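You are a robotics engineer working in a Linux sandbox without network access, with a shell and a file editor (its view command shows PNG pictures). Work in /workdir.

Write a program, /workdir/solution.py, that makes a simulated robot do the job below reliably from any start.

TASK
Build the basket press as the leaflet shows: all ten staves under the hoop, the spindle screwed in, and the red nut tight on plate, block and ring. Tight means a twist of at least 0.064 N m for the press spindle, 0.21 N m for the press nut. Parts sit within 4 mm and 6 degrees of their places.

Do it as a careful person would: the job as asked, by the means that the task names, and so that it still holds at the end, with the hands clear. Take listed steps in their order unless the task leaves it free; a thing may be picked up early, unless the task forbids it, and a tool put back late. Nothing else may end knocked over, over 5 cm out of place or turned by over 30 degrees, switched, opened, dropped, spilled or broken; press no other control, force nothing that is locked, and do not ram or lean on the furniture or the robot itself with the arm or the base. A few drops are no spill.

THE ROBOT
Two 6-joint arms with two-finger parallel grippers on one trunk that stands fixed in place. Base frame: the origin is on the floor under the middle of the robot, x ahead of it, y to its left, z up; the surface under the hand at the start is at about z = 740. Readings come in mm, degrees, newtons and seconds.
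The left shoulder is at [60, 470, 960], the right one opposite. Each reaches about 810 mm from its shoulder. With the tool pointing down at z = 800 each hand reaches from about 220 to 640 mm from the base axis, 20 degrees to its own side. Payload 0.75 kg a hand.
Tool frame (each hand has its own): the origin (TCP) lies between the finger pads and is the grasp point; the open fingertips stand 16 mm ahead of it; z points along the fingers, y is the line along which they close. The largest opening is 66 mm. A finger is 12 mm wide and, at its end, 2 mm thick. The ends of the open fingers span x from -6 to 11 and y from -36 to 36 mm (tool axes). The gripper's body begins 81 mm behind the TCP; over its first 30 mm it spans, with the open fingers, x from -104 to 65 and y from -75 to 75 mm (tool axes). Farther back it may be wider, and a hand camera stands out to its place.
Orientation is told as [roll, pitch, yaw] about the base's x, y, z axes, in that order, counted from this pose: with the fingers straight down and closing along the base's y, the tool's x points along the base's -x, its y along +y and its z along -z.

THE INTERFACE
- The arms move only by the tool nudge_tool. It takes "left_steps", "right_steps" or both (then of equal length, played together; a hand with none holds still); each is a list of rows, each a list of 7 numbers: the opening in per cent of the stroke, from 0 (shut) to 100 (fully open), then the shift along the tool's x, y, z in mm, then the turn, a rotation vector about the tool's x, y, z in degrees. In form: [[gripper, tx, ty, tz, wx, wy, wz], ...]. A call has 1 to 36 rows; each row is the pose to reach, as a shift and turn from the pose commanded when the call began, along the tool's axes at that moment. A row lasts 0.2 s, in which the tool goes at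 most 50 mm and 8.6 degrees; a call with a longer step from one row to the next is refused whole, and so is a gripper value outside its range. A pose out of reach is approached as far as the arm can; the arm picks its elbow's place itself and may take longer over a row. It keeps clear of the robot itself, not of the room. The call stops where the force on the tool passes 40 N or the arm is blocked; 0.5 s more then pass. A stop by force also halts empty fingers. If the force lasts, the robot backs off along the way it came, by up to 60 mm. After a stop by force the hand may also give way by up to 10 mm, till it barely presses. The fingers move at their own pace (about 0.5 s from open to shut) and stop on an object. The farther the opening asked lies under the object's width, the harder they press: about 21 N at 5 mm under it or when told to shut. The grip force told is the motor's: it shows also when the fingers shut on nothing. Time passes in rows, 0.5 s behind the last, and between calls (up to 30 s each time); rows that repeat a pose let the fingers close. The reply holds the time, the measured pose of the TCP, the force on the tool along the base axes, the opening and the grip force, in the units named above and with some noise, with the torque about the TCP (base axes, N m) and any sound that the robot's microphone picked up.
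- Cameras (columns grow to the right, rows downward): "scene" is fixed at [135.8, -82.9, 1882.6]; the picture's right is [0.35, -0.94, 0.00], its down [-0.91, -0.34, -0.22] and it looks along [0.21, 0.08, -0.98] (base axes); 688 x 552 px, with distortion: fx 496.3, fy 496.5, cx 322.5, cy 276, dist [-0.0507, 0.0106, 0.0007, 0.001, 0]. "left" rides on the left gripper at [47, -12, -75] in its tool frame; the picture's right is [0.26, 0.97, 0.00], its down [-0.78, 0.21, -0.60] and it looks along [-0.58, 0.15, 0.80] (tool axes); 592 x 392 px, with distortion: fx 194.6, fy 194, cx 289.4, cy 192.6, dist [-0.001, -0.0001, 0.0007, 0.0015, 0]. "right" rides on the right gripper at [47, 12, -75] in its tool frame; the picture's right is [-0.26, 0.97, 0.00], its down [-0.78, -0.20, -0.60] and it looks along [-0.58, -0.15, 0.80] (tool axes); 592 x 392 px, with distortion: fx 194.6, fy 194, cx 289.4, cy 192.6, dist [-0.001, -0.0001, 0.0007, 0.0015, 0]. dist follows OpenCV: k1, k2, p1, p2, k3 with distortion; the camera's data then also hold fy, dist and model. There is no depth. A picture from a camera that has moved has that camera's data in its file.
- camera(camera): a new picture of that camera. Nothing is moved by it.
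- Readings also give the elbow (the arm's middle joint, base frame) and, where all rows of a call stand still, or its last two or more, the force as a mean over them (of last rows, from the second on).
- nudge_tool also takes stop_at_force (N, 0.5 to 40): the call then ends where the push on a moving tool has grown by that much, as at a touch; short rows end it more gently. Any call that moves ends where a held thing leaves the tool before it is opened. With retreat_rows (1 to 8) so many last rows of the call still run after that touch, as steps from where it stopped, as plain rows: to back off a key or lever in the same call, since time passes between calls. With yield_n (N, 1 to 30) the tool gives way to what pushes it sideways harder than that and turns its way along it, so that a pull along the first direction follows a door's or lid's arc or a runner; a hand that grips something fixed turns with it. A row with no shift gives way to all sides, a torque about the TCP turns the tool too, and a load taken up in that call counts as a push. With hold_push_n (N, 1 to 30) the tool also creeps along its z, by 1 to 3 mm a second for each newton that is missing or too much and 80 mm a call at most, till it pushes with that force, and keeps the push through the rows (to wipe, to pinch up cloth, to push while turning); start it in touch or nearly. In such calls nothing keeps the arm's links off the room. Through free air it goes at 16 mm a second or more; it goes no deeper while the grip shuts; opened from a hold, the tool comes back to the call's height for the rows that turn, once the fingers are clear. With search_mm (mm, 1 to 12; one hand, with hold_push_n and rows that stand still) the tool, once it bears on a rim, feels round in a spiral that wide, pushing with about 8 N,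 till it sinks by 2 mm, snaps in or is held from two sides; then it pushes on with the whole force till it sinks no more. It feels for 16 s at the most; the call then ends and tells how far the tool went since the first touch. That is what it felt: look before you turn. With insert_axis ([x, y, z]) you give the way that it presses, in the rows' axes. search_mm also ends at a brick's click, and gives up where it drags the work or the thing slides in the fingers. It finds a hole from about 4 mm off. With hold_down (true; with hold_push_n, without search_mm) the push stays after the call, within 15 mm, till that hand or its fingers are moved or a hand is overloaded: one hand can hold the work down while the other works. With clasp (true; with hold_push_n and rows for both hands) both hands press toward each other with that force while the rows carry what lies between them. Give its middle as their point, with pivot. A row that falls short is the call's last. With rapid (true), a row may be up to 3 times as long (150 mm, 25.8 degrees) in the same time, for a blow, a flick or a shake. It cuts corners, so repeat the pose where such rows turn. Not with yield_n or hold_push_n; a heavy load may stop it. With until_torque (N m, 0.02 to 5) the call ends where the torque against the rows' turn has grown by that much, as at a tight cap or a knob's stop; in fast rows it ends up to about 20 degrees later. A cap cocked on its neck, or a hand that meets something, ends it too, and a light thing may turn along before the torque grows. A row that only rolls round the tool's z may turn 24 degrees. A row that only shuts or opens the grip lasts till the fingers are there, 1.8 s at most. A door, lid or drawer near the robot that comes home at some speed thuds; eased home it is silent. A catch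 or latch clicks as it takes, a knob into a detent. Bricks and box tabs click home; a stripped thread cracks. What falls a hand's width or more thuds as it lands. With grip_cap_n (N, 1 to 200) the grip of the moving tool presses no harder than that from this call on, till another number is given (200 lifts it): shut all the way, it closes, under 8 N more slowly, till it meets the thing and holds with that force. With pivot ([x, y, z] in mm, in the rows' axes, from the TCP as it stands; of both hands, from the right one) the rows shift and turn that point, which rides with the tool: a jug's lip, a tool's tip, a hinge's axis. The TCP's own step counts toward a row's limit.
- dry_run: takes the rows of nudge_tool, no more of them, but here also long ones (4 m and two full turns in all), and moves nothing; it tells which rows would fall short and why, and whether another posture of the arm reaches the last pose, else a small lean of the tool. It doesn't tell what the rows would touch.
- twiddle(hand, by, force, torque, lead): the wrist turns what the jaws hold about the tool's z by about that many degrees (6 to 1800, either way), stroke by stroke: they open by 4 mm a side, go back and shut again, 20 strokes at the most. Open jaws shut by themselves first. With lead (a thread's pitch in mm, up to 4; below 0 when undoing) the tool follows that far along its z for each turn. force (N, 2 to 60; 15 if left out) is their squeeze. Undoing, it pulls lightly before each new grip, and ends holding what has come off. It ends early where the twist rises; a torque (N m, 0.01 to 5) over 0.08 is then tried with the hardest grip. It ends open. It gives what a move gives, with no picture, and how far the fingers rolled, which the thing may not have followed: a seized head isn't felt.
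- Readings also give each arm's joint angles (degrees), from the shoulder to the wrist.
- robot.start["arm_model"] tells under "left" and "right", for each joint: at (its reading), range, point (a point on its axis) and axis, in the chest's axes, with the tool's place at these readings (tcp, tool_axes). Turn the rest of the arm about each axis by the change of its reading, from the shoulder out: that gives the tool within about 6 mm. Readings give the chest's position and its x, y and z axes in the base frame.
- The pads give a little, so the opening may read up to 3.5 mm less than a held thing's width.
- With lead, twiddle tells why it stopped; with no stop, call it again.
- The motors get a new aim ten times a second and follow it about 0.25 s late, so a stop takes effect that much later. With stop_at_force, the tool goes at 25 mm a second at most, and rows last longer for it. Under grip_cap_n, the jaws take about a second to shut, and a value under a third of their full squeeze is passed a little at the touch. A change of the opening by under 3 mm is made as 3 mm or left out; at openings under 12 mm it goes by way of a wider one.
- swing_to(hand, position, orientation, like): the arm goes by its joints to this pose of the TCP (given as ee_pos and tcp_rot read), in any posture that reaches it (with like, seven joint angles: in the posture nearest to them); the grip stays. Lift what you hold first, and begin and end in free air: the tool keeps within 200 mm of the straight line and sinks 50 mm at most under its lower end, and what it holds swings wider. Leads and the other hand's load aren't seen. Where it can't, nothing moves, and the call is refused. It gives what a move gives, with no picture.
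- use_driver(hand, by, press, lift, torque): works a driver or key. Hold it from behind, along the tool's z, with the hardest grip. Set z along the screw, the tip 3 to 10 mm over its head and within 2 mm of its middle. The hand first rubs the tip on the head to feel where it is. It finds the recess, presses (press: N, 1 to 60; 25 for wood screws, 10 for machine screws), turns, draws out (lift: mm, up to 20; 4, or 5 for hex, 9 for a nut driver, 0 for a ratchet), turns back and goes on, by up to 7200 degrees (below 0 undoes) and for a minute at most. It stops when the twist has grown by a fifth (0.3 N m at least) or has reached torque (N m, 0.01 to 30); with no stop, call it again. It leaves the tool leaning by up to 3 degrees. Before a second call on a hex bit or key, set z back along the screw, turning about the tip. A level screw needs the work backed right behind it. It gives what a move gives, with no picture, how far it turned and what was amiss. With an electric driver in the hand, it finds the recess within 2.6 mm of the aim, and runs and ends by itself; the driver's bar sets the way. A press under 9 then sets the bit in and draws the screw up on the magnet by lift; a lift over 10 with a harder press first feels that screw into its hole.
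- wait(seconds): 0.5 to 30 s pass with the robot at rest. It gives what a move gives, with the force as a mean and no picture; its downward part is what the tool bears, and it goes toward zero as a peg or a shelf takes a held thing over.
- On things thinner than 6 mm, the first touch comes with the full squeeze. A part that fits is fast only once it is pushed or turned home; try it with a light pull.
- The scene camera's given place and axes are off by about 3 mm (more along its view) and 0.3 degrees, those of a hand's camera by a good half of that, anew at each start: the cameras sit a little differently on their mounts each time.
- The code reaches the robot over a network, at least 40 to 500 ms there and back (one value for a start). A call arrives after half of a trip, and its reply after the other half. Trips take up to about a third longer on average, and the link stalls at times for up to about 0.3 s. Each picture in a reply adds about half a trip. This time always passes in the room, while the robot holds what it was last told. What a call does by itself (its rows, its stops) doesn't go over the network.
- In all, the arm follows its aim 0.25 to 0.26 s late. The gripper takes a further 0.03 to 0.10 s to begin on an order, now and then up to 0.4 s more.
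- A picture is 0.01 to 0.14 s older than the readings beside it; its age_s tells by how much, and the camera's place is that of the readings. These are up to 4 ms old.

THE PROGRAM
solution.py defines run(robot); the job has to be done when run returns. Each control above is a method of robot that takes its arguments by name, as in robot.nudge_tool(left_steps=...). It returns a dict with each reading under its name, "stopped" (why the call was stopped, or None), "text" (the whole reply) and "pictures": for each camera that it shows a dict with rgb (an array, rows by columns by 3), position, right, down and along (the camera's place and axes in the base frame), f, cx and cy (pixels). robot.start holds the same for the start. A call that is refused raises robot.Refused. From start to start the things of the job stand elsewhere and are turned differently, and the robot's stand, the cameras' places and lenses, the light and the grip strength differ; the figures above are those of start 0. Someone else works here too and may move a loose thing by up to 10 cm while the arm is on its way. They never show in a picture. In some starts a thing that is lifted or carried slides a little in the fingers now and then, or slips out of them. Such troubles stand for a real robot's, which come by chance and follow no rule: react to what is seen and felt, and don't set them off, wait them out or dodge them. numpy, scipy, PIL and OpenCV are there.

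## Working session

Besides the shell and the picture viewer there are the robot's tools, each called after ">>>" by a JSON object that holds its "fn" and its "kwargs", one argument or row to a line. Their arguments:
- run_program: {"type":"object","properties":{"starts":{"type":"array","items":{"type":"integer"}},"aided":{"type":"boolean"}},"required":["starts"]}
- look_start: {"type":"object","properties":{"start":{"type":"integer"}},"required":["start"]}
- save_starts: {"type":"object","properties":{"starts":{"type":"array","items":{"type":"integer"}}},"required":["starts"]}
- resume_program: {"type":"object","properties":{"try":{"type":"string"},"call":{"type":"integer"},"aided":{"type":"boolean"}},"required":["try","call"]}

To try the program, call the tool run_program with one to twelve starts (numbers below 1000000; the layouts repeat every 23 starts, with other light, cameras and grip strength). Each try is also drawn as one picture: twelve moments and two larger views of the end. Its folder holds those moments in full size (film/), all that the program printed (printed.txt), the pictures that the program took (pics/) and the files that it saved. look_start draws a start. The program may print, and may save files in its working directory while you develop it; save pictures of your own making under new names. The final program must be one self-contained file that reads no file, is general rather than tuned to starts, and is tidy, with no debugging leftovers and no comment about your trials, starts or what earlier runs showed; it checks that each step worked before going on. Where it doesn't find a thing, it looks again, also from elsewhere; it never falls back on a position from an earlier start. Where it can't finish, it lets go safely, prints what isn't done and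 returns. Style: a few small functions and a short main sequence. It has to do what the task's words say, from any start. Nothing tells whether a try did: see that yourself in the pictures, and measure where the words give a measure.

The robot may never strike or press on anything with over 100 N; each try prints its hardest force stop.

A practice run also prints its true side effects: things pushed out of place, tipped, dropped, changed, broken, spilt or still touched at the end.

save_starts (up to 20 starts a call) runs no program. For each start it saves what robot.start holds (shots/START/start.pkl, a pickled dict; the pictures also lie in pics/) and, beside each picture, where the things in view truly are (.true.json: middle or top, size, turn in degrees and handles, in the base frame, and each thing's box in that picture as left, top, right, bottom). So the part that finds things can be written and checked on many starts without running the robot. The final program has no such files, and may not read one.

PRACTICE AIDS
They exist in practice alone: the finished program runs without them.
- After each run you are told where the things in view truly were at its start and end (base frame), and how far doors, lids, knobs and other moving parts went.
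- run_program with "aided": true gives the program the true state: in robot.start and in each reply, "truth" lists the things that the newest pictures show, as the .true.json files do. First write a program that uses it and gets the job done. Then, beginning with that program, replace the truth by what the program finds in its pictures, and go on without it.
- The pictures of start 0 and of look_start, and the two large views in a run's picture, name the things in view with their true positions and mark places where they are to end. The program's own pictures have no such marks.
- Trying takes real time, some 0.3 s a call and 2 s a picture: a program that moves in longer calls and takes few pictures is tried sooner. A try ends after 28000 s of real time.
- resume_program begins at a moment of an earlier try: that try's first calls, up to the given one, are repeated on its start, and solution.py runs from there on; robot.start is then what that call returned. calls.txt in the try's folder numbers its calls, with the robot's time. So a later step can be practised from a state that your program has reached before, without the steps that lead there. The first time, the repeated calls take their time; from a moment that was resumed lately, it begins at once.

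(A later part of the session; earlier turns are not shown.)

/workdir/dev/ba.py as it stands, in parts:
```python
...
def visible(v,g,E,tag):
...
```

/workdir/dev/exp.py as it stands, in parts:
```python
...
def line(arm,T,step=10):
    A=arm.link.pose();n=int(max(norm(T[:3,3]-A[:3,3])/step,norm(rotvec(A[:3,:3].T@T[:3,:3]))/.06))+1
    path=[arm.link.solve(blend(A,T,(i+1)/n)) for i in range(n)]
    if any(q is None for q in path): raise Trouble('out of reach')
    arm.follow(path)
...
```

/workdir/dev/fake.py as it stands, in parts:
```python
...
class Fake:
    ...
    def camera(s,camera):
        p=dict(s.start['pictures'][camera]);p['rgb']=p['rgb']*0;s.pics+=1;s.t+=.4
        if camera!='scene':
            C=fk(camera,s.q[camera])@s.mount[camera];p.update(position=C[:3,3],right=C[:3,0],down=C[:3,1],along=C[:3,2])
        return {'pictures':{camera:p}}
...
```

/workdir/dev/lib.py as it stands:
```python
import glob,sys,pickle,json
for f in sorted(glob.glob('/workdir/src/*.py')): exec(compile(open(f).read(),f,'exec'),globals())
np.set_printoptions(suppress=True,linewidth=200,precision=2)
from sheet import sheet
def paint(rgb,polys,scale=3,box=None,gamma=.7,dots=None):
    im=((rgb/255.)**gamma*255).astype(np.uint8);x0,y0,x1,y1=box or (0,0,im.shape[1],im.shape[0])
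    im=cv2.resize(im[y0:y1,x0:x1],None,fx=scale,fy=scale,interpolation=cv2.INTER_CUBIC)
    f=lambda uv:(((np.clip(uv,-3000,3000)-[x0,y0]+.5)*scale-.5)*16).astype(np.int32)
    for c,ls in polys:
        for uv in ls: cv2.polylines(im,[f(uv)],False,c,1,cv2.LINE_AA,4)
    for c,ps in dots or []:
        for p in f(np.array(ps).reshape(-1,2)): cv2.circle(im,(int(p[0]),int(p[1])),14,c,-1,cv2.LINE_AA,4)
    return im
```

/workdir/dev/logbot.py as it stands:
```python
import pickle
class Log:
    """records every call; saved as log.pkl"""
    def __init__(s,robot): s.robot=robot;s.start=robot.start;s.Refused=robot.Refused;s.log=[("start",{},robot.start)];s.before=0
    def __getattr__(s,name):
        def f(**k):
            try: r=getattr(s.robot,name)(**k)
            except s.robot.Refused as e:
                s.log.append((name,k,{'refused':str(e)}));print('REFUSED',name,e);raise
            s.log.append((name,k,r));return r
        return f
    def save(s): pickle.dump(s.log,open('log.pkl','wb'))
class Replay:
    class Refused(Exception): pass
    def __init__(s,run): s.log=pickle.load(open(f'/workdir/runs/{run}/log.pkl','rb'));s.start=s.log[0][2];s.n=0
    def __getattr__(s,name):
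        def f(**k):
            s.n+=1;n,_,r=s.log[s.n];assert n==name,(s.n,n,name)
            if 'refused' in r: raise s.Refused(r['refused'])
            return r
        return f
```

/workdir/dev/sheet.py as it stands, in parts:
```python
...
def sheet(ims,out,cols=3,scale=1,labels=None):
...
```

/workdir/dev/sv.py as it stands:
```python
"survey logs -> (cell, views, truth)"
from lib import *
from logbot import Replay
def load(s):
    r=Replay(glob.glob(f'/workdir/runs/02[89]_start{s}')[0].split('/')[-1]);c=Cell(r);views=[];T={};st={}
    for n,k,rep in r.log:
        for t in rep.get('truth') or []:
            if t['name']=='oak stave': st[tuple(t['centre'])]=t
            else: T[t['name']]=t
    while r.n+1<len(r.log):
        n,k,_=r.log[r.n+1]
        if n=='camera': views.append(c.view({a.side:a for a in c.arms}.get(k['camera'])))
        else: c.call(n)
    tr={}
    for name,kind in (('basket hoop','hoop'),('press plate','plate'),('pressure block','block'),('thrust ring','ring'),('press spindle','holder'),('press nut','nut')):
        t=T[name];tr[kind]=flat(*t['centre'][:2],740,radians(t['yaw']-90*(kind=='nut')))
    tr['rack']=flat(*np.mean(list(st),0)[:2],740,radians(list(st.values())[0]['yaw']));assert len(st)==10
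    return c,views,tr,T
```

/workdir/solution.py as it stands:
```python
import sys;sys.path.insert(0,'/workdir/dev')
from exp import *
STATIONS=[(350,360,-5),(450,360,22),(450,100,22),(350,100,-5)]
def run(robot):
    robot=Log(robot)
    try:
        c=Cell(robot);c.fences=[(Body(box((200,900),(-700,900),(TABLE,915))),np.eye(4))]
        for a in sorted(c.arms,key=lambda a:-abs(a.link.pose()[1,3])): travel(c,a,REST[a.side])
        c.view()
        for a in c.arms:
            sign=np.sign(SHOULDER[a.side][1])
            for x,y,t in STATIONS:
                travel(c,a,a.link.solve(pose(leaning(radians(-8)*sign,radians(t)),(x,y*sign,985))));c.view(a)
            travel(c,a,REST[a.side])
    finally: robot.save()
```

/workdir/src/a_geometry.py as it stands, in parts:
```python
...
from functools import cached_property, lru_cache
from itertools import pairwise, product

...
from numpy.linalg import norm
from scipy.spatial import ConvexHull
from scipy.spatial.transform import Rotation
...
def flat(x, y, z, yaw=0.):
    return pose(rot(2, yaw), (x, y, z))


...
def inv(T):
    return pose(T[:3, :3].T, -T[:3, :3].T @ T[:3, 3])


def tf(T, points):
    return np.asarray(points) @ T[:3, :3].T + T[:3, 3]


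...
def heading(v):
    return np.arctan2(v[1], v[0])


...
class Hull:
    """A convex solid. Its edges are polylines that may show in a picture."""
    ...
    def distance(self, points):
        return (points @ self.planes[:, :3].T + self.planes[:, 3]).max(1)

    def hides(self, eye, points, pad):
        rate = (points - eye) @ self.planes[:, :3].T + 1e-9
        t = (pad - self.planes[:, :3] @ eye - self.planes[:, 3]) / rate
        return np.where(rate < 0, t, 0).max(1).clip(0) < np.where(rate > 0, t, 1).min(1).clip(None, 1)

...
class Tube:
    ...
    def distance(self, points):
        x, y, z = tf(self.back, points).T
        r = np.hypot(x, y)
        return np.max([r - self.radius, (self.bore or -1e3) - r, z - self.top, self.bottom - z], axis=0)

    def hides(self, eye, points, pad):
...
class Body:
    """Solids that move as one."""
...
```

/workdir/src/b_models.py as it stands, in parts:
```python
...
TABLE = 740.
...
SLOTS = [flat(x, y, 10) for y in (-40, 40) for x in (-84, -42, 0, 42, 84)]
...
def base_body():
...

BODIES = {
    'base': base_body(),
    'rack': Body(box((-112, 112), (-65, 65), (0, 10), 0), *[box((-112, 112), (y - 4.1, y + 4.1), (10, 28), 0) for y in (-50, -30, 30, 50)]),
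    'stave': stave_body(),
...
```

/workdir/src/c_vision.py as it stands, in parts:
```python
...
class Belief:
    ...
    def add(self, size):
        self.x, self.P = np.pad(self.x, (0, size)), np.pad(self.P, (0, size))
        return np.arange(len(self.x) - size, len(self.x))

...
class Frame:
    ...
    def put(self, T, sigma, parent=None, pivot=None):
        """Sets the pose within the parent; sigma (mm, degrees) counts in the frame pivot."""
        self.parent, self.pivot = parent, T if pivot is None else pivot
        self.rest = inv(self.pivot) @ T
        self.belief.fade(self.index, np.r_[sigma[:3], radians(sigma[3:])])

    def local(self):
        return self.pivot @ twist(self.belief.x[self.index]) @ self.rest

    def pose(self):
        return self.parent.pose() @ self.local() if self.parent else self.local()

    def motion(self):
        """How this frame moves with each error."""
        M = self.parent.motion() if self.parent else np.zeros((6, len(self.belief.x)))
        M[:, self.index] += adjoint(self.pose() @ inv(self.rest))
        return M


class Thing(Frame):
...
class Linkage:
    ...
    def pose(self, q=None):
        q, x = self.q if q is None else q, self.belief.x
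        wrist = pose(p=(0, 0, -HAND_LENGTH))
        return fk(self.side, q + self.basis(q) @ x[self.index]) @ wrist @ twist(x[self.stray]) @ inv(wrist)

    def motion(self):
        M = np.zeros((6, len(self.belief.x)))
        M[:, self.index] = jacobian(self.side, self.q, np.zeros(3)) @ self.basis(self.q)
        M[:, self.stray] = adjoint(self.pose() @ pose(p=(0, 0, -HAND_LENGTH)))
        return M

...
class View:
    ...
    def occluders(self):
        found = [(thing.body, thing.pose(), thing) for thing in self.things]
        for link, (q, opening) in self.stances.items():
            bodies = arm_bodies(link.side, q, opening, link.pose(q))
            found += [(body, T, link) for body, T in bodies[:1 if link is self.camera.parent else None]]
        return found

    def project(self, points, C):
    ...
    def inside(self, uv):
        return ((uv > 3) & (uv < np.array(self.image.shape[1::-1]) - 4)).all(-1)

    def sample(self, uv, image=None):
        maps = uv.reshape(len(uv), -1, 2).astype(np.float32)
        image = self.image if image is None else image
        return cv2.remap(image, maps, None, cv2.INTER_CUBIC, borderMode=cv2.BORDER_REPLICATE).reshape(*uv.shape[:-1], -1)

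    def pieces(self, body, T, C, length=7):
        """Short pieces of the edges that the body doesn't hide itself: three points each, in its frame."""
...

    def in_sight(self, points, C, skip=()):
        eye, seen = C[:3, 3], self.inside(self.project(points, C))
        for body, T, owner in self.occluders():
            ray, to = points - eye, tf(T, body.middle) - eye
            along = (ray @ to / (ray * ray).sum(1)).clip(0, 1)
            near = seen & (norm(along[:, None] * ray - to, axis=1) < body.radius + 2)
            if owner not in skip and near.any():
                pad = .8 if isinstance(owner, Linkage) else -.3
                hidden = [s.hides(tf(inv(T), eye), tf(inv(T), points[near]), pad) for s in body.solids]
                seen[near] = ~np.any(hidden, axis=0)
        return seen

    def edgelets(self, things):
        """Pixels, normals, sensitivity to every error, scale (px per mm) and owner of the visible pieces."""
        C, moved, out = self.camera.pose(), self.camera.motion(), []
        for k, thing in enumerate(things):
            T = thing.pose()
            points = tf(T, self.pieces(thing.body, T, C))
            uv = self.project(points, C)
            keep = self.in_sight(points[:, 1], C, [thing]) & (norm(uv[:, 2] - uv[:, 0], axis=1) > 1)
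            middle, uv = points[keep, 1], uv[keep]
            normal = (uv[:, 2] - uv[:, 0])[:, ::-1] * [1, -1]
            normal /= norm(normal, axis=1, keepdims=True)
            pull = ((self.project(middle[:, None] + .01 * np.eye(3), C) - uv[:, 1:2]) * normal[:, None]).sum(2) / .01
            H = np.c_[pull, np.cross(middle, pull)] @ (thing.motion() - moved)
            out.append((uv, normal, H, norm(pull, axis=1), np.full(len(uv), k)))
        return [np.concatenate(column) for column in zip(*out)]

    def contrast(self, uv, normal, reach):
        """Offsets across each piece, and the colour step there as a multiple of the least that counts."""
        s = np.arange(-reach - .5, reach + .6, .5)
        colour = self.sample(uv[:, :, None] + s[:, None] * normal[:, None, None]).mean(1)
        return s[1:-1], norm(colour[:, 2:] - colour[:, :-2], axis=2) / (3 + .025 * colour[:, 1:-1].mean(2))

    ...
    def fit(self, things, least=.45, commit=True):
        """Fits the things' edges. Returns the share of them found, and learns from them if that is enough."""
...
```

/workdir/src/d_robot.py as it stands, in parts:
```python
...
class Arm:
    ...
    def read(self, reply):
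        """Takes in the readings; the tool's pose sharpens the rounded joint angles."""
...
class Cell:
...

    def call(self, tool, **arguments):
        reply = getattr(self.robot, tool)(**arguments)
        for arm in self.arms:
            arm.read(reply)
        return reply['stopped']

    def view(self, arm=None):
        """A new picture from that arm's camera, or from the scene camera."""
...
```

```bash
cd /workdir && for r in 016 022 024 026 027; do echo "#### $r"; cat runs/${r}_start*/solution.py | head -80; done; cat runs/017_start0/solution.py
```

```text
#### 016
import sys;sys.path.insert(0,'/workdir/dev')
from exp import *
def stave(c,W,i,k,grip,t1,t2,off=(0,0)):
    L,R=c.arms;s=W[f's{i}'];base=W['base']
    pick(c,L,s,turns(2)[t1]@grip.tool,grip,26,[W[f's{j}'] for j in range(10) if j!=i and W[f's{j}'].parent is W['rack']])
    seat=POCKETS[k]@turns(2)[t2]@turns(2)[t1];load=(s.body,s.local())
    tool=lambda h:shifted(base.pose()@seat,h*UP)@inv(s.local())
    out=Space(c,L).way_out(tool(26),L.width,load);say('place',k,'out',out)
    travel(c,L,L.link.solve(shifted(tool(26),out)));fit(c.view(L),[s,base],'far');line(L,tool(26))
    foot=lambda:s.pose()[:3,3];goal=lambda h:tf(base.pose()@seat,(*off,h))
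    for h in (22,21):
        fit(c.view(L),[s,base],'hover');say('  err',err(s.pose(),base.pose()@seat))
        nudge_to(L,foot,goal(h))
    fit(c.view(L),[s,base],'hover');say('  err own',err(s.pose(),base.pose()@seat))
    x,P=c.belief.x.copy(),c.belief.P.copy();c.belief.P[np.ix_(s.index,s.index)]+=np.diag([2,2,2,.0002,.0002,.0002])
    fit(c.view(R),[s,base],'obs');say('  err obs',err(s.pose(),base.pose()@seat));c.belief.x,c.belief.P=x,P
    for h in (18,15,12,8,4,0,-3):
        nudge_to(L,foot,goal(h),.1,1);say('  down',h,err(s.pose(),base.pose()@seat))
    fit(c.view(L),[s,base],'in');say('  err own',err(s.pose(),base.pose()@seat))
    release(c,L,grip,base,seat,(.5,.5,1,1.5,1,1));fit(c.view(L),[s,base],'after');fit(c.view(R),[s,base],'afterobs');say('  final',err(s.pose(),base.pose()@seat))
def choose(c,W,i,k,gs):
    L=c.arms[0];sp=Space(c,L,False);best=(1e9,)
    for g in gs:
        cs=[]
        for T in (W[f's{i}'].pose(),W['base'].pose()@POCKETS[k]):
            o=[]
            for t in (0,1):
                q=L.link.solve(T@turns(2)[t]@g.tool);q2=L.link.solve(shifted(T@turns(2)[t]@g.tool,30*UP))
                o.append((1e9 if q is None or q2 is None else strain(q2)+cramp(sp.gap(q,g.spread)),t))
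            cs.append(min(o))
        if g.cost+cs[0][0]+cs[1][0]<best[0]: best=(g.cost+cs[0][0]+cs[1][0],g,cs[0][1],cs[1][1])
    say('choose',i,k,best[0],best[1].width,np.degrees(np.arccos(-best[1].tool[2,2])),best[1].tool[2,0]);return best[1:]
def run(robot):
    robot=Log(robot)
    try:
        c,W=setup0(robot);L,R=c.arms;calibrate(c,W)
        travel(c,L,L.link.solve(aimed(L,(745,70,930),radians(-20),radians(70),170)));c.view(L);travel(c,L,REST['left'])
        travel(c,R,R.link.solve(aimed(R,(543,37,800),radians(80),radians(55),290)))
        for i,k,off in ((0,9,(0,0)),(1,1,(0,0)),(2,7,(0,1.5)),(3,3,(1.5,0)),(4,5,(0,-2.5))): stave(c,W,i,k,*choose(c,W,i,k,[g for g in GRIPS['stave'] if g.tool[2,2]<-.6]),off)
    finally: robot.save()
#### 022
import sys;sys.path.insert(0,'/workdir/dev')
from exp import *
NAMES=dict(plate='plate',block='block',ring='thrust',nut='nut')
def put_on(c,W,arm,name,z,top,drop,gs=None):
    t=W[name];base=W['base'];s=W['spindle'];seat=lambda:base.pose()@flat(0,0,z)
    sp_things=c.things;c.things=[x for x in sp_things if x is not s]
    g,G,G2=best(c,arm,t,gs or GRIPS[name],t.pose(),seat(),10,top-z+45,release=drop);c.things=sp_things
    pick(c,arm,t,G,g,8);say('  truth',truth(c,NAMES[name]),t.pose()[:3,3])
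    S=G2@inv(G)
    tool=lambda h:shifted(seat()@S,h*UP)@inv(t.local())
    h0=top-z
    travel(c,arm,arm.link.solve(tool(h0+22)));fit(c.view(arm),[t,base,s],'far');line(arm,tool(h0+5))
    foot=lambda:t.pose()[:3,3];goal=lambda h:tf(seat(),(0,0,h))
    for h in (4,3):
        fit(c.view(arm),[t,s,base],'own');say('  err',foot()-goal(0),t.pose()[:3,2],truth(c,NAMES[name]))
        nudge_to(arm,foot,goal(h0+h))
    for h in (0,-4,-8):
        if h0+h<drop: break
        nudge_to(arm,foot,goal(h0+h),.1,1);say('  down',h,foot()-goal(h0),feel(c,arm),truth(c,NAMES[name]))
    if name=='nut': return
    line(arm,tool(drop),5);say('  low',foot()-goal(0),feel(c,arm),truth(c,NAMES[name]))
    release(c,arm,g,base,flat(0,0,z)@S,(.5,.5,1,.3,.3,1));say(text(c)[-200:] if 'sound' in text(c) else '')
    fit(c.view(arm),[t,s,base],'after');say('  final',foot()-goal(0),truth(c,NAMES[name]))
def run(robot):
    robot=Log(robot)
    try:
        c,W=restore(robot,'020_start0/tight',168);L,R=c.arms;s=W['spindle'];base=W['base']
        s.put(flat(0,0,FLOOR-10),(.3,.3,.5,.1,.1,.1),base)
        line(R,shifted(R.link.pose(),Space(c,R).way_out(R.link.pose(),26,None,50)));fit(c.view(R),[s,base],'sp');say(s.pose()[:3,3])
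        top=FLOOR+136
        put_on(c,W,R,'plate',FLOOR,top,3)
        put_on(c,W,R,'block',FLOOR+88,top,3)
        put_on(c,W,R,'ring',FLOOR+110,top,3)
        checkpoint(c,W,'stack')
    finally: robot.save()
#### 024
import sys;sys.path.insert(0,'/workdir/dev')
from exp import *
def run(robot):
    robot=Log(robot)
    try:
        c,W=restore(robot,'022_start0/stack',261);L,R=c.arms;s=W['spindle'];base=W['base'];t=W['nut'];arm=R
        travel(c,L,L.link.solve(aimed(L,(543,37,900),radians(-50),radians(55),280)))
        g=family(30,44,5,14,azimuth=radians(-20),tilts=(40,))[0]
        pick(c,R,t,g.tool,g,8);say('  truth',truth(c,'nut'),t.pose()[:3,3])
        top=FLOOR+136;seat=lambda h,a=86:base.pose()@flat(0,0,top+h,radians(a))
        tool=lambda h,a=86:seat(h,a)@inv(t.local())
        travel(c,arm,arm.link.solve(tool(14)));fit(c.view(arm),[t,base,s,W['ring'],W['block']],'far');line(arm,tool(5))
        foot=lambda:t.pose()[:3,3];goal=lambda h:seat(h)[:3,3]
        for h in (4,3):
            fit(c.view(arm),[t,s,base,W['ring'],W['block']],'own');say('  err',foot()-goal(0),t.pose()[:3,2],truth(c,'nut'))
            nudge_to(arm,foot,goal(h))
        checkpoint(c,W,'hover')
        for h in (0,-3,-6,-9):
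            nudge_to(arm,foot,goal(h),.1,1);say('  down',h,foot()-goal(0),feel(c,arm),truth(c,'nut'))
        for k in range(3):
            turn(arm,goal(0),radians(14),.5);say('  turned',foot()-goal(0),feel(c,arm),truth(c,'nut'))
        c.belief.P[t.index[:3],t.index[:3]]+=1;fit(c.view(arm),[t,s,base,W['ring'],W['block']],'turned');say('  err',foot()-goal(0))
        release(c,arm,g,base,inv(base.pose())@pose(rot(2,heading(t.pose()[:3,0])),goal((foot()-goal(0))[2])),(.3,.3,2,.3,.3,4))
        fit(c.view(arm),[t,s,base,W['ring'],W['block']],'after');fit(c.view(L),[t,s,base,W['ring'],W['block']],'obs');say('  final',foot()-goal(0),np.degrees(heading(t.pose()[:3,0])),truth(c,'nut'))
        checkpoint(c,W,'started')
    finally: robot.save()
#### 026
import sys;sys.path.insert(0,'/workdir/dev')
from exp import *
def run(robot):
    robot=Log(robot)
    try:
        c,W=restore(robot,'025_start0/near',315);L,R=c.arms;s=W['spindle'];base=W['base'];t=W['nut']
        r=38;a=-615
        at=lambda a,dz=0:base.pose()@flat(r*cos(radians(a)),r*sin(radians(a)),max(FLOOR+126.5-2*(-615-a)/360,FLOOR+120)+dz)@pinch(radians(-42),radians(35),3,17.5)
        def crank(b,step=10,**k):
            nonlocal a
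            n=int(abs(a-b)/step+.99);L.follow([L.link.solve(at(a+(b-a)*(i+1)/n)) for i in range(n)],**k);a=b
            e=L.link.pose()[:3,3]-at(a)[:3,3];tan=np.array([sin(radians(a)),-cos(radians(a)),0]);rad=np.array([cos(radians(a)),sin(radians(a)),0])
            F=np.array(c.robot.log[-1][2]['left_contact_force'])
            say(a,(a+180)%360-180,'lag %.1f out %.1f z %.1f Ft %.1f'%(-e@tan,e@rad,e[2],-F@tan),feel(c,L),truth(c,'nut'),truth(c,'spindle'))
        c.view(R)
        for b in range(-705,-1700,-90): crank(b)
        checkpoint(c,W,'near')
        try:
            for b in range(a-15,-2200,-15): crank(b,5)
        except Trouble as e: say(e,text(c),truth(c,'nut'))
    finally: robot.save()
#### 027
import sys;sys.path.insert(0,'/workdir/dev')
from exp import *
def run(robot):
    robot=Log(robot)
    try:
        c,W=restore(robot,'020_start0/late',129);L,R=c.arms;s=W['spindle'];base=W['base']
        s.put(flat(0,0,FLOOR-8),(.3,.3,2,.1,.1,.1),base);c.view(L)
        g=GRIPS['spindle'][5];at=lambda a:s.pose()@flat(0,0,0,a)@g.tool
        a0,a1=radians(82),radians(10)
        def arc(a,b,step=7,**k):
            n=int(abs(b-a)/radians(step))+1
            R.follow([R.link.solve(at(a+(b-a)*(i+1)/n)) for i in range(n)],**k)
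        now=lambda:heading(R.link.pose()[:3,2])-heading(base.pose()[:3,0])
        for k,tq in enumerate((.03,.04,.05,.064,.064,.064,.064,.064,.064,.08,.1,.12,.15,.064,.2,.064)):
            arc(now(),a0);e=err(R.link.pose(),at(a0))[:3];R.grip(0);msg='';t0=c.robot.log[-1][2].get('time')
            try: arc(a0,a1,5,until_torque=tq)
            except Trouble as x:
                msg=str(x)[22:200];q=R.q;c.call('wait',seconds=1);say('   drift',np.degrees(R.q-q));R.aim=R.q.copy();R.play=np.zeros(6)
            say('stroke',k,tq,e,round(np.degrees(now())),feel(c,R)[:48],truth(c,'spindle'),msg)
            q=R.q;R.grip(26);say('   open',np.degrees(R.q-q))
    finally: robot.save()
import sys;sys.path.insert(0,'/workdir/dev')
from exp import *
def run(robot):
    robot=Log(robot)
    try:
        c,W=setup0(robot);L,R=c.arms;calibrate(c,W);s=W['spindle'];base=W['base']
        seat=base.pose()@flat(0,0,FLOOR)
        g,G,G2=best(c,R,s,[g for g in GRIPS['spindle'] if abs(g.tool[2,0]+.766)<.01],s.pose(),seat,44,30)
        pick(c,R,s,G,g,44,[W['holder']])
        travel(c,L,L.link.solve(aimed(L,(543,37,850),radians(-20),radians(60),230)))
        tool=lambda h:shifted(base.pose()@flat(0,0,FLOOR)@G2@inv(G),h*UP)@inv(s.local())
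        travel(c,R,R.link.solve(tool(50)));fit(c.view(R),[s,base],'far');fit(c.view(L),[s,base],'obs');line(R,tool(6))
        foot=lambda:s.pose()[:3,3];goal=lambda h:tf(base.pose(),(0,0,FLOOR+h))
        for h in (3,3):
            fit(c.view(R),[s,base],'own');say('  err',foot()-goal(0));fit(c.view(L),[s,base],'obs');say('  err',foot()-goal(0),s.pose()[:3,2])
            nudge_to(R,foot,goal(h))
        checkpoint(c,W,'hover')
        for h in (0,-3,-6,-9,-12):
            nudge_to(R,foot,goal(h),.1,1);say('  down',h,foot()-goal(0),feel(c,R))
        fit(c.view(L),[s,base],'in');say('  err',foot()-goal(0))
        checkpoint(c,W,'in')
    finally: robot.save()
```

```bash
cd /workdir && head -60 runs/016_start0/o.txt; python3 - <<'E'
import pickle
r=pickle.load(open('shots/0/start.pkl','rb'))
print(r['arm_model']['left']['range'],r['arm_model']['right']['range'])
L=pickle.load(open('runs/016_start0/log.pkl','rb'))
print(L[20][2]['text'])
E
```

```text
  fit scene 0.81 n=116 z=2.6 [0.81]
  fit cal 0.69 n=133 z=1.6 [0.69]
  fit calst 0.67 n=44 z=1.8 
  fit cal 0.75 n=152 z=2.7 [0.75]
  fit calst 0.66 n=105 z=1.5 
  fit cal 0.69 n=124 z=1.6 [0.69]
  fit calst 0.58 n=32 z=2.2 
  fit cal 0.80 n=163 z=2.3 [0.8]
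  fit calst 0.69 n=133 z=2.3 
choose 0 9 8.159984734096602 28 40.00000000000001 -0.6427876096865393
pick out [ 0.  0. 50.] gap 3.4672831463025915
  fit pre 0.73 n=245 z=4.3 
  fit near 0.70 n=195 z=3.4 
  at [0.04 0.35 0.92] [ 0.62 -0.35  0.68 -0.81 -0.4  -0.3 ]
  width 27.2 [-0.5   0.08 -0.75  0.96  0.51  0.14]
  lift out [-3.31  9.59 21.75]
  fit held 0.94 n=76 z=3.6 [0.94]
  inhand [-0.39  0.42 -1.04  1.21 -0.58 -0.94]
place 9 out [ 0.  0. 24.]
  fit far 0.87 n=99 z=2.3 [0.82, 1.0]
  fit hover 0.86 n=104 z=1.7 [0.8, 0.97]
  err [-0.68 -1.31 26.16 -0.28 -0.02  0.09]
  fit hover 0.90 n=119 z=0.8 [0.89, 0.92]
  err [-0.49 -2.33 20.18 -0.85  0.03  0.14]
  fit hover 0.86 n=112 z=0.9 [0.81, 0.94]
  err own [ 0.11 -0.27 20.75 -0.48  0.01  0.09]
  fit obs 0.61 n=126 z=2.1 [0.74, 0.58]
  err obs [-0.15 -0.77 21.27 -0.72  0.04  0.01]
  down 18 [-0.27  0.28 14.87 -0.7  -0.04  0.07]
  down 15 [ 0.98  0.42 14.58 -0.66 -0.02  0.01]
  down 12 [ 0.45 -2.06  8.93 -1.15 -0.14 -0.  ]
  down 8 [-0.3  -0.9   7.79 -0.87 -0.13 -0.09]
  down 4 [-0.11  0.6   5.55 -0.76 -0.14 -0.1 ]
  down 0 [-0.23 -0.23  0.03 -0.85 -0.14 -0.16]
  down -3 [-0.12  0.45 -3.56 -0.81 -0.17 -0.13]
  fit in 0.88 n=137 z=1.2 [0.81, 0.92]
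  err own [ 0.24  0.19 -4.11 -0.73 -0.14 -0.14]
  leave [-26.22  17.83  38.66]
  fit after 0.89 n=126 z=1.3 [0.78, 0.97]
  fit afterobs 0.63 n=130 z=2.2 [0.73, 0.61]
  final [-0.16  0.15 -0.37 -0.69 -0.09  0.12]
choose 1 1 1.5204324933385462 10 29.999999999999993 -0.49999999999999994
pick out [ 0.  0. 50.] gap 4.865888326048877
  fit pre 0.59 n=95 z=1.8 
  fit near 0.52 n=123 z=3.1 
  at [ 0.03 -1.17  0.39] [-0.82  0.05  0.92  0.04 -0.17 -0.11]
  width 9.1 [ 0.79  0.8  -0.27 -0.15  0.18 -0.2 ]
  lift out [ 6.03  8.15 21.75]
  fit held 0.93 n=57 z=1.8 [0.93]
  inhand [ 1.48 -0.06 -1.28 -0.47  0.44  0.44]
place 1 out [ 0.  0. 24.]
  fit far 0.88 n=135 z=1.2 [0.74, 0.97]
  fit hover 0.83 n=146 z=0.8 [0.65, 0.93]
  err [ 0.45 -0.11 25.17  0.17  0.37  0.27]
  fit hover 0.82 n=145 z=1.0 [0.63, 0.93]
  err [-0.37  0.67 22.86 -0.    0.23  0.14]
  fit hover 0.83 n=150 z=0.6 [0.63, 0.93]
  err own [ 1.42  0.12 22.24  0.15 -0.17  0.04]
  fit obs 0.63 n=123 z=1.1 [0.61, 0.63]
  err obs [ 1.52 -0.52 22.33  0.13 -0.43 -0.07]
[[-175.0, 175.0], [-104.0, 70.0], [0.0, 0.0], [2.0, 178.0], [-175.0, 175.0], [-105.0, 126.0], [-175.0, 175.0]] [[-175.0, 175.0], [-104.0, 70.0], [0.0, 0.0], [2.0, 178.0], [-175.0, 175.0], [-105.0, 126.0], [-175.0, 175.0]]
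taken
```

```bash
cd /workdir && cat > dev/t17.py <<'E'
from sv import *
ims=[];lab=[]
for s in (0,6,8,9,12,13,15,17,19,20,21,3):
    c,views=pickle.load(open(f'/tmp/sv{s}.pkl','rb'));b=c.things[0].pose();v=views[0]
    X,Y=np.meshgrid(np.arange(950,150,-2.),b[1,3]+np.arange(1000,0,-2.),indexing='ij')
    uv=v.project(np.dstack([X,Y,0*X+745]),v.eye());im=(v.sample(uv).clip(0,255)*v.inside(uv)[...,None]).astype(np.uint8).copy()
    for y in range(0,1000,100): cv2.line(im,(500-y//2,0),(500-y//2,400),(0,255,0) if y%500 else (255,255,0),1)
    for x in range(200,950,100): cv2.line(im,(0,(950-x)//2),(500,(950-x)//2),(0,255,0) if x!=700 else (255,255,0),1)
    ims.append(im);lab.append(f'{s} y0={b[1,3]:.0f}')
sheet(ims,'view/a.png',4,1,lab)
E
python3 dev/t17.py
```

```text
(no output)
```

View /workdir/view/a.png

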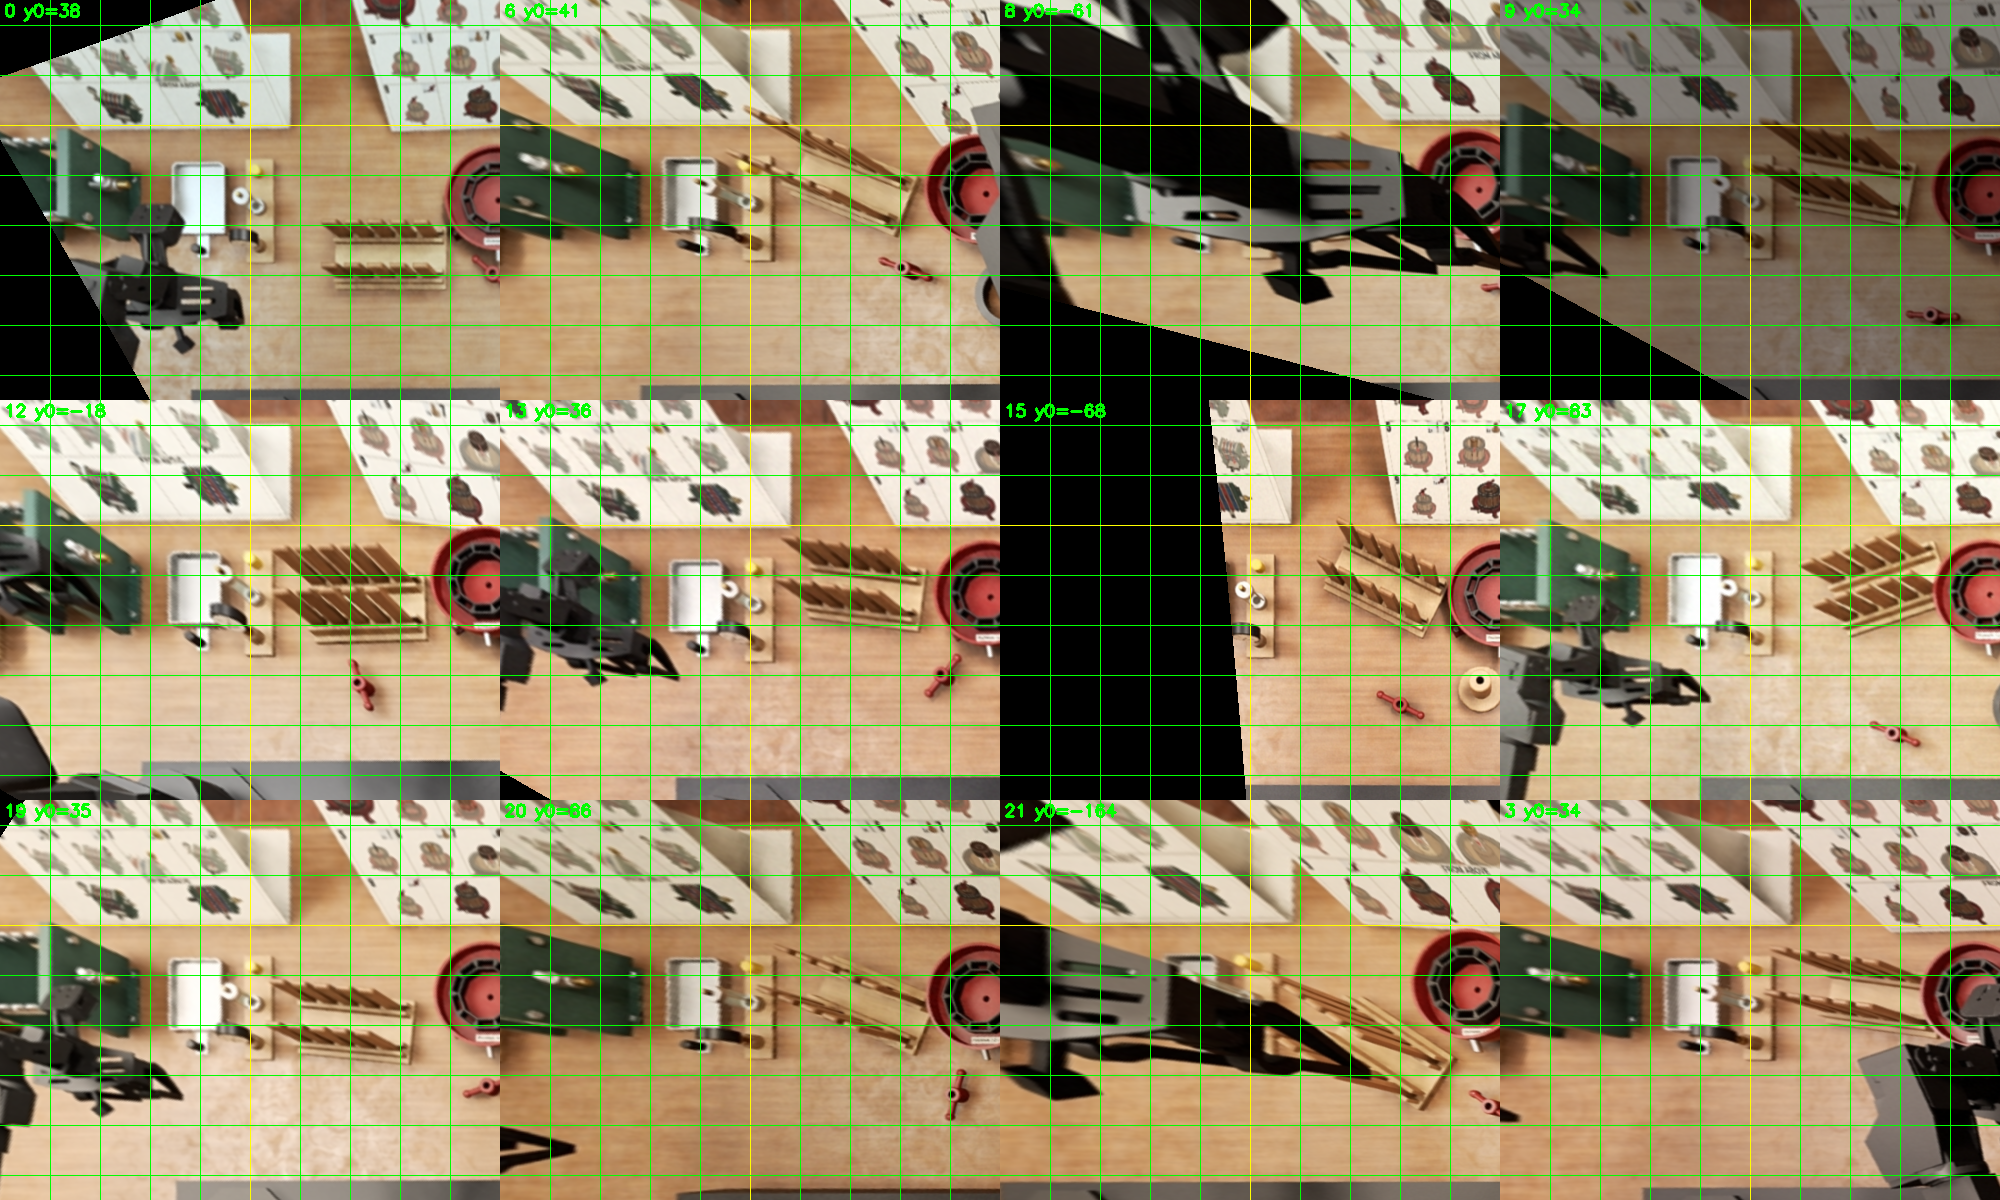

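```bash
cd /workdir && python3 - <<'E'
p='src/b_models.py';s=open(p).read()
s=s.replace('''BODIES = {
    'base': base_body(),
''','''def leaflet_body(left=208):
    face = np.array([(0, left, 0), (0, -208, 0), (145, -208, 265), (145, left, 265)])
    return Body(Hull(np.r_[face, face * (0, 1, 0) + (200, 0, 0)], [face[[i - 1, i]] for i in range(4)]))


BODIES = {
    'base': base_body(),
    'leaflet': leaflet_body(),
''')
open(p,'w').write(s)
p='src/c_vision.py';s=open(p).read()
old=s[s.index("    def edgelets(self, things):"):s.index("    def contrast(")]
new='''    def visible(self, thing, C):
        """The middles and the pixels of the thing's pieces that nothing hides."""
        T = thing.pose()
        points = tf(T, self.pieces(thing.body, T, C))
        uv = self.project(points, C)
        keep = self.in_sight(points[:, 1], C, [thing]) & (norm(uv[:, 2] - uv[:, 0], axis=1) > 1)
        return points[keep, 1], uv[keep]

    def edgelets(self, things):
        """Pixels, normals, sensitivity to every error, scale (px per mm) and owner of the visible pieces."""
        C, moved, out = self.camera.pose(), self.camera.motion(), []
        self.screens = self.occluders()
        for k, thing in enumerate(things):
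            middle, uv = self.visible(thing, C)
            normal = (uv[:, 2] - uv[:, 0])[:, ::-1] * [1, -1]
            normal /= norm(normal, axis=1, keepdims=True)
            pull = ((self.project(middle[:, None] + .01 * np.eye(3), C) - uv[:, 1:2]) * normal[:, None]).sum(2) / .01
            H = np.c_[pull, np.cross(middle, pull)] @ (thing.motion() - moved)
            out.append((uv, normal, H, norm(pull, axis=1), np.full(len(uv), k)))
        return [np.concatenate(column) for column in zip(*out)]

'''
s=s.replace(old,new)
s=s.replace("        self.screens = self.occluders()\n","")
s=s.replace('''    def in_sight(self, points, C, skip=()):
        eye, seen = C[:3, 3], self.inside(self.project(points, C))
        for body, T, owner in self.occluders():''','''    def in_sight(self, points, C, screens):
        eye, seen = C[:3, 3], self.inside(self.project(points, C))
        for body, T, owner in screens:''')
s=s.replace("            if owner not in skip and near.any():","            if near.any():")
s=s.replace("    def visible(self, thing, C):","    def visible(self, thing, C, screens):")
s=s.replace("self.in_sight(points[:, 1], C, [thing])","self.in_sight(points[:, 1], C, [s for s in screens if s[2] is not thing])")
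s=s.replace("C, moved, out = self.camera.pose(), self.camera.motion(), []","C, moved, screens, out = self.camera.pose(), self.camera.motion(), self.occluders(), []")
s=s.replace("self.visible(thing, C)","self.visible(thing, C, screens)")
open(p,'w').write(s)
p='src/a_geometry.py';s=open(p).read()
s=s.replace("from scipy.spatial import ConvexHull","from scipy.fft import fft2, ifft2\nfrom scipy.spatial import ConvexHull")
open(p,'w').write(s)
E
cat > src/f_survey.py <<'E'
# ---------------------------------------------------------------- finding things

MESH = 2.                         # mm per cell of the maps
BENCH = (130, 898), (-700, 596)
YAWS = {'base': range(-18, 18, 6), 'leaflet': range(-8, 9, 2), 'rack': range(0, 180, 3), 'nut': range(0, 180, 8),
        'holder': range(0, 90, 10)}


def plan_edges(parts):
    """The level edges that show from above, by height: places and doubled directions, as complex numbers."""
    eye, out = np.array([0, 0, 1e5]), {}
    lines = [tf(T, line) for body, T in parts for solid in body.solids for line in solid.edges(tf(inv(T), eye))]
    for a, b in (pair for line in lines for pair in pairwise(line) if abs(pair[0][2] - pair[1][2]) < .1):
        n = int(norm(b - a) / MESH) + 1
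        points = a + (np.arange(n)[:, None] + .5) / n * (b - a)
        hidden = np.any([s.hides(tf(inv(T), eye), tf(inv(T), points), -.6) for body, T in parts for s in body.solids], axis=0)
        for x, y, z in points[~hidden]:
            out.setdefault(round(z / 4) * 4, []).append((x + 1j * y, norm(b - a) / n * np.exp(2j * heading(b - a))))
    return {z: np.array(edges).T for z, edges in out.items()}


def edge_map(view, X, Y, z):
    """The picture's edges laid onto the plane at that height, as doubled directions."""
    uv = view.project(np.dstack([X, Y, np.full_like(X, TABLE + z)]), view.eye())
    image = np.log(view.sample(uv).clip(0) + 12)
    slope = cv2.Sobel(image, -1, 1, 0) - 1j * cv2.Sobel(image, -1, 0, 1)
    return ((slope ** 2).sum(2) / ((abs(slope) ** 2).sum(2) + .25) * view.inside(uv)).astype(np.complex64)


def match_map(edges, spectra, yaw, slack):
    """How well the edges, turned by yaw, match all pictures at each place, give or take slack."""
    total, stencils, size = sum(abs(d).sum() for _, d in edges.values()), {}, 2 * int(slack / MESH) + 1
    for z, (places, directions) in edges.items():
        stencil, at = np.zeros_like(spectra[0][z]), np.round(places * np.exp(1j * yaw) / MESH)
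        np.add.at(stencil, (at.real.astype(int), at.imag.astype(int)), directions * np.exp(2j * yaw) / total)
        stencils[z] = fft2(stencil).conj()
    matches = (ifft2(sum(spectrum[z] * stencils[z] for z in edges)).real.clip(0) for spectrum in spectra)
    return cv2.blur(sum(cv2.dilate(m, np.ones((size, size))) ** 2 for m in matches), (size // 2 | 1,) * 2)


def candidates(cell, thing, views, area, slack):
    """Places on the table where the thing may stand, the likeliest first."""
    kit = cell.kit(thing)
    edges = plan_edges([(thing.body, np.eye(4))] + [(t.body, t.local()) for t in kit[1:]])
    X, Y = np.meshgrid(*[np.arange(*span, MESH) for span in area], indexing='ij')
    spectra = [{z: fft2(edge_map(view, X, Y, z)) for z in edges} for view in views]
    score, turned = np.zeros_like(X), np.zeros_like(X)
    for yaw in radians(YAWS.get(thing.kind, [0])):
        match = match_map(edges, spectra, yaw, slack)
        turned[match > score], score = yaw, np.maximum(score, match)
    ground = np.c_[X.ravel(), Y.ravel(), np.full(X.size, TABLE + 3)]
    for other in (t for t in cell.things if t not in kit and t.parent is None):
        points = tf(inv(other.pose()), ground)
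        score[np.min([s.distance(points) for s in other.body.solids], axis=0).reshape(X.shape) < 8] = 0
    while score.max() > 0:
        best = np.unravel_index(score.argmax(), score.shape)
        thing.score = score[best]
        yield flat(X[best], Y[best], TABLE, turned[best])
        score[np.hypot(X - X[best], Y - Y[best]) < 25] = 0


def fit_all(views, things):
    """Fits the things in several pictures, the clearest first. Returns the share of their edges found."""
    trials = [(view.last.count * share ** 3, view) for view in views if (share := view.fit(things, commit=False))]
    found = [view.last.found for _, view in sorted(trials, key=lambda t: -t[0]) if view.fit(things, least=.55)]
    return sum(map(sum, found)) / (sum(map(len, found)) + 10)


def find(cell, thing, views, area=BENCH, slack=8):
    """Looks for a thing that stands on the table. Returns whether it is there."""
    belief, trials = cell.belief, []
    for T in islice(candidates(cell, thing, views, area, slack), 4):
        x, P = belief.x.copy(), belief.P.copy()
        sigma = (slack * .7, 25 if thing.kind == 'leaflet' else slack * .7, .2, .1, .1, 4)
        thing.put(T, sigma)
        trials.append((fit_all(views, cell.kit(thing)), T))
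        thing.trace = getattr(thing, 'trace', []) + [(round(float(thing.score), 2), round(float(trials[-1][0]), 2), T[:2, 3].tolist())]
        belief.x, belief.P = x, P
    share, T = max(trials, key=lambda t: t[0], default=(0, None))
    if share > .5:
        thing.put(T, sigma)
        fit_all(views, cell.kit(thing))
    return share > .5
E
sed -i 's/from itertools import pairwise, product/from itertools import islice, pairwise, product/' src/a_geometry.py
python3 - <<'E'
p='/workdir/src/d_robot.py';s=open(p).read()
s=s.replace('''    def call(self, tool''','''    def add(self, kind, parent=None, local=None):
        """A new thing: far away until it is found, or in its place on a parent."""
        thing = Thing(self.belief, kind)
        thing.put(flat(5000, 0, TABLE) if local is None else local, (.3, .3, .1, .3, .2, .3), parent)
        self.things.append(thing)
        return thing

    def kit(self, thing):
        return [thing] + [t for t in self.things if t.parent is thing]

    def call(self, tool''')
open(p,'w').write(s)
E
cat > dev/t18.py <<'E'
from sv import *
import time
for s in map(int,sys.argv[1:]):
    c,views,tr,_=load(s);t=time.time()
    W={k:c.add(k) for k in ('base','leaflet','rack','hoop','plate','nut','holder','block','ring')}
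    for S in SLOTS: c.add('stave',W['rack'],S)
    c.add('spindle',W['holder'],flat(0,0,6))
    for kind,th in W.items():
        ok=find(c,th,views,slack=24 if kind=='base' else 8);P=th.pose()
        e=P[:2,3]-tr[kind][:2,3] if kind in tr else P[:2,3]
        print(s,'%7s'%kind,ok,e.round(),'%.1f'%np.degrees(heading(P[:,0])),[x[:2] for x in th.trace],'%.0fs'%(time.time()-t),'BAD'*int(kind in tr and norm(e)>20 or not ok),flush=True)
    c.robot=None;pickle.dump((c,views),open(f'/tmp/sv{s}.pkl','wb'))
E
(python3 dev/t18.py $(seq 0 11) > /tmp/a.txt &  python3 dev/t18.py $(seq 12 22) > /tmp/b.txt; wait); head -9 /tmp/a.txt; cat /tmp/a.txt /tmp/b.txt | grep -E 'BAD|leaflet'
```

```text
Still running in the background as job /tmp/bash_jobs.1000/8f99f3ae8647 (pid 5526).
```

```bash
cd /workdir; cat /tmp/bash_jobs.1000/8f99f3ae8647/rc 2>/dev/null; ps aux | grep t18 | head; wc -l /tmp/a.txt /tmp/b.txt; head -9 /tmp/a.txt; cat /tmp/a.txt /tmp/b.txt | grep -E 'BAD|leaflet'
```

```text
agent     5708  0.0  0.0   4320  2680 ?        S    00:00   0:00 grep t18
   86 /tmp/a.txt
   85 /tmp/b.txt
  171 total
0    base True [536.  39.] 0.1 [(2.41, 0.73), (2.16, 0.73), (2.12, 0.73), (1.87, 0.72)] 10s 
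0 leaflet True [699.  47.] 1.7 [(1.34, 0.88), (1.25, 0.88), (1.18, 0.88), (1.09, 0.88)] 16s 
0    rack True [-7.  2.] 89.5 [(0.51, 0.69), (0.36, 0.68), (0.33, 0.29), (0.32, 0.52)] 56s 
0    hoop True [-8.  6.] 0.2 [(2.57, 0.82), (1.26, 0.81), (1.09, 0.8), (0.88, 0.8)] 62s 
0   plate True [-7.  8.] -0.0 [(1.13, 0.65), (0.6, 0.23), (0.43, 0.24), (0.4, 0.21)] 66s 
0     nut True [-6.  2.] 54.0 [(1.16, 0.57), (0.66, 0.28), (0.48, 0.41), (0.47, 0.19)] 70s 
0  holder True [-4.  6.] -2.5 [(0.58, 0.69), (0.29, 0.21), (0.25, 0.16), (0.23, 0.17)] 76s 
0   block True [-3.  6.] -0.0 [(1.7, 0.62), (0.51, 0.11), (0.36, 0.23), (0.34, 0.24)] 79s 
0    ring True [-5.  4.] 0.0 [(2.18, 0.56), (0.72, 0.41), (0.63, 0.35), (0.42, 0.32)] 84s 
0 leaflet True [699.  47.] 1.7 [(1.34, 0.88), (1.25, 0.88), (1.18, 0.88), (1.09, 0.88)] 16s 
1 leaflet True [697.  74.] 5.2 [(0.95, 0.82), (0.9, 0.82), (0.89, 0.82), (0.82, 0.82)] 17s 
2 leaflet True [701.  52.] 1.0 [(0.96, 0.77), (0.92, 0.83), (0.91, 0.78), (0.88, 0.85)] 12s 
3 leaflet True [697.  46.] 1.6 [(1.11, 0.87), (1.09, 0.87), (1.06, 0.88), (1.02, 0.87)] 19s 
4 leaflet True [704.  79.] -0.2 [(0.81, 0.89), (0.76, 0.89), (0.73, 0.9), (0.66, 0.88)] 17s 
5 leaflet True [757. -16.] 0.2 [(0.58, 0.83), (0.54, 0.82), (0.54, 0.83), (0.48, 0.82)] 17s 
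5     nut False [-122. -382.] 136.0 [(0.64, 0.44), (0.52, 0.28), (0.47, 0.26), (0.45, 0.27)] 85s BAD
6 leaflet True [679. -46.] 3.8 [(0.41, 0.89), (0.38, 0.89), (0.37, 0.88), (0.35, 0.87)] 20s 
7 leaflet True [686. 170.] -4.0 [(1.27, 0.78), (1.17, 0.8), (1.17, 0.79), (1.04, 0.78)] 16s 
8 leaflet True [721. -38.] -0.3 [(1.33, 0.79), (1.25, 0.78), (1.24, 0.79), (1.09, 0.8)] 17s 
9 leaflet True [698.  73.] 1.8 [(1.21, 0.85), (1.14, 0.84), (1.14, 0.85), (1.03, 0.85)] 17s 
12 leaflet True [694.   5.] -8.7 [(0.8, 0.87), (0.76, 0.86), (0.74, 0.86), (0.71, 0.86)] 16s 
13 leaflet True [702.  40.] 0.5 [(1.23, 0.76), (1.16, 0.75), (1.12, 0.75), (1.01, 0.76)] 14s 
13    ring False [263. 174.] 0.0 [(1.31, 0.45), (0.69, 0.41), (0.5, 0.11), (0.46, 0.2)] 74s BAD
14 leaflet True [702.  51.] 2.0 [(0.65, 0.84), (0.6, 0.84), (0.57, 0.84), (0.5, 0.84)] 12s 
15 leaflet True [705. -70.] 0.1 [(1.32, 0.89), (1.25, 0.88), (1.24, 0.89), (1.1, 0.9)] 20s 
16 leaflet True [713. -62.] -0.5 [(0.58, 0.82), (0.56, 0.22), (0.55, 0.25), (0.55, 0.8)] 17s 
17 leaflet True [709.  92.] 1.8 [(1.19, 0.82), (1.1, 0.84), (1.09, 0.83), (0.97, 0.83)] 20s 
18 leaflet True [704.  27.] -0.3 [(0.93, 0.83), (0.86, 0.83), (0.86, 0.83), (0.75, 0.83)] 21s 
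19 leaflet True [709.  49.] 1.3 [(0.9, 0.81), (0.86, 0.87), (0.85, 0.8), (0.78, 0.8)] 19s 
20 leaflet True [706.  85.] -0.2 [(1.43, 0.84), (1.38, 0.79), (1.3, 0.84), (1.27, 0.84)] 16s 
21 leaflet True [ 691. -101.] -2.1 [(1.2, 0.83), (1.16, 0.8), (1.07, 0.82), (1.04, 0.79)] 19s 
```

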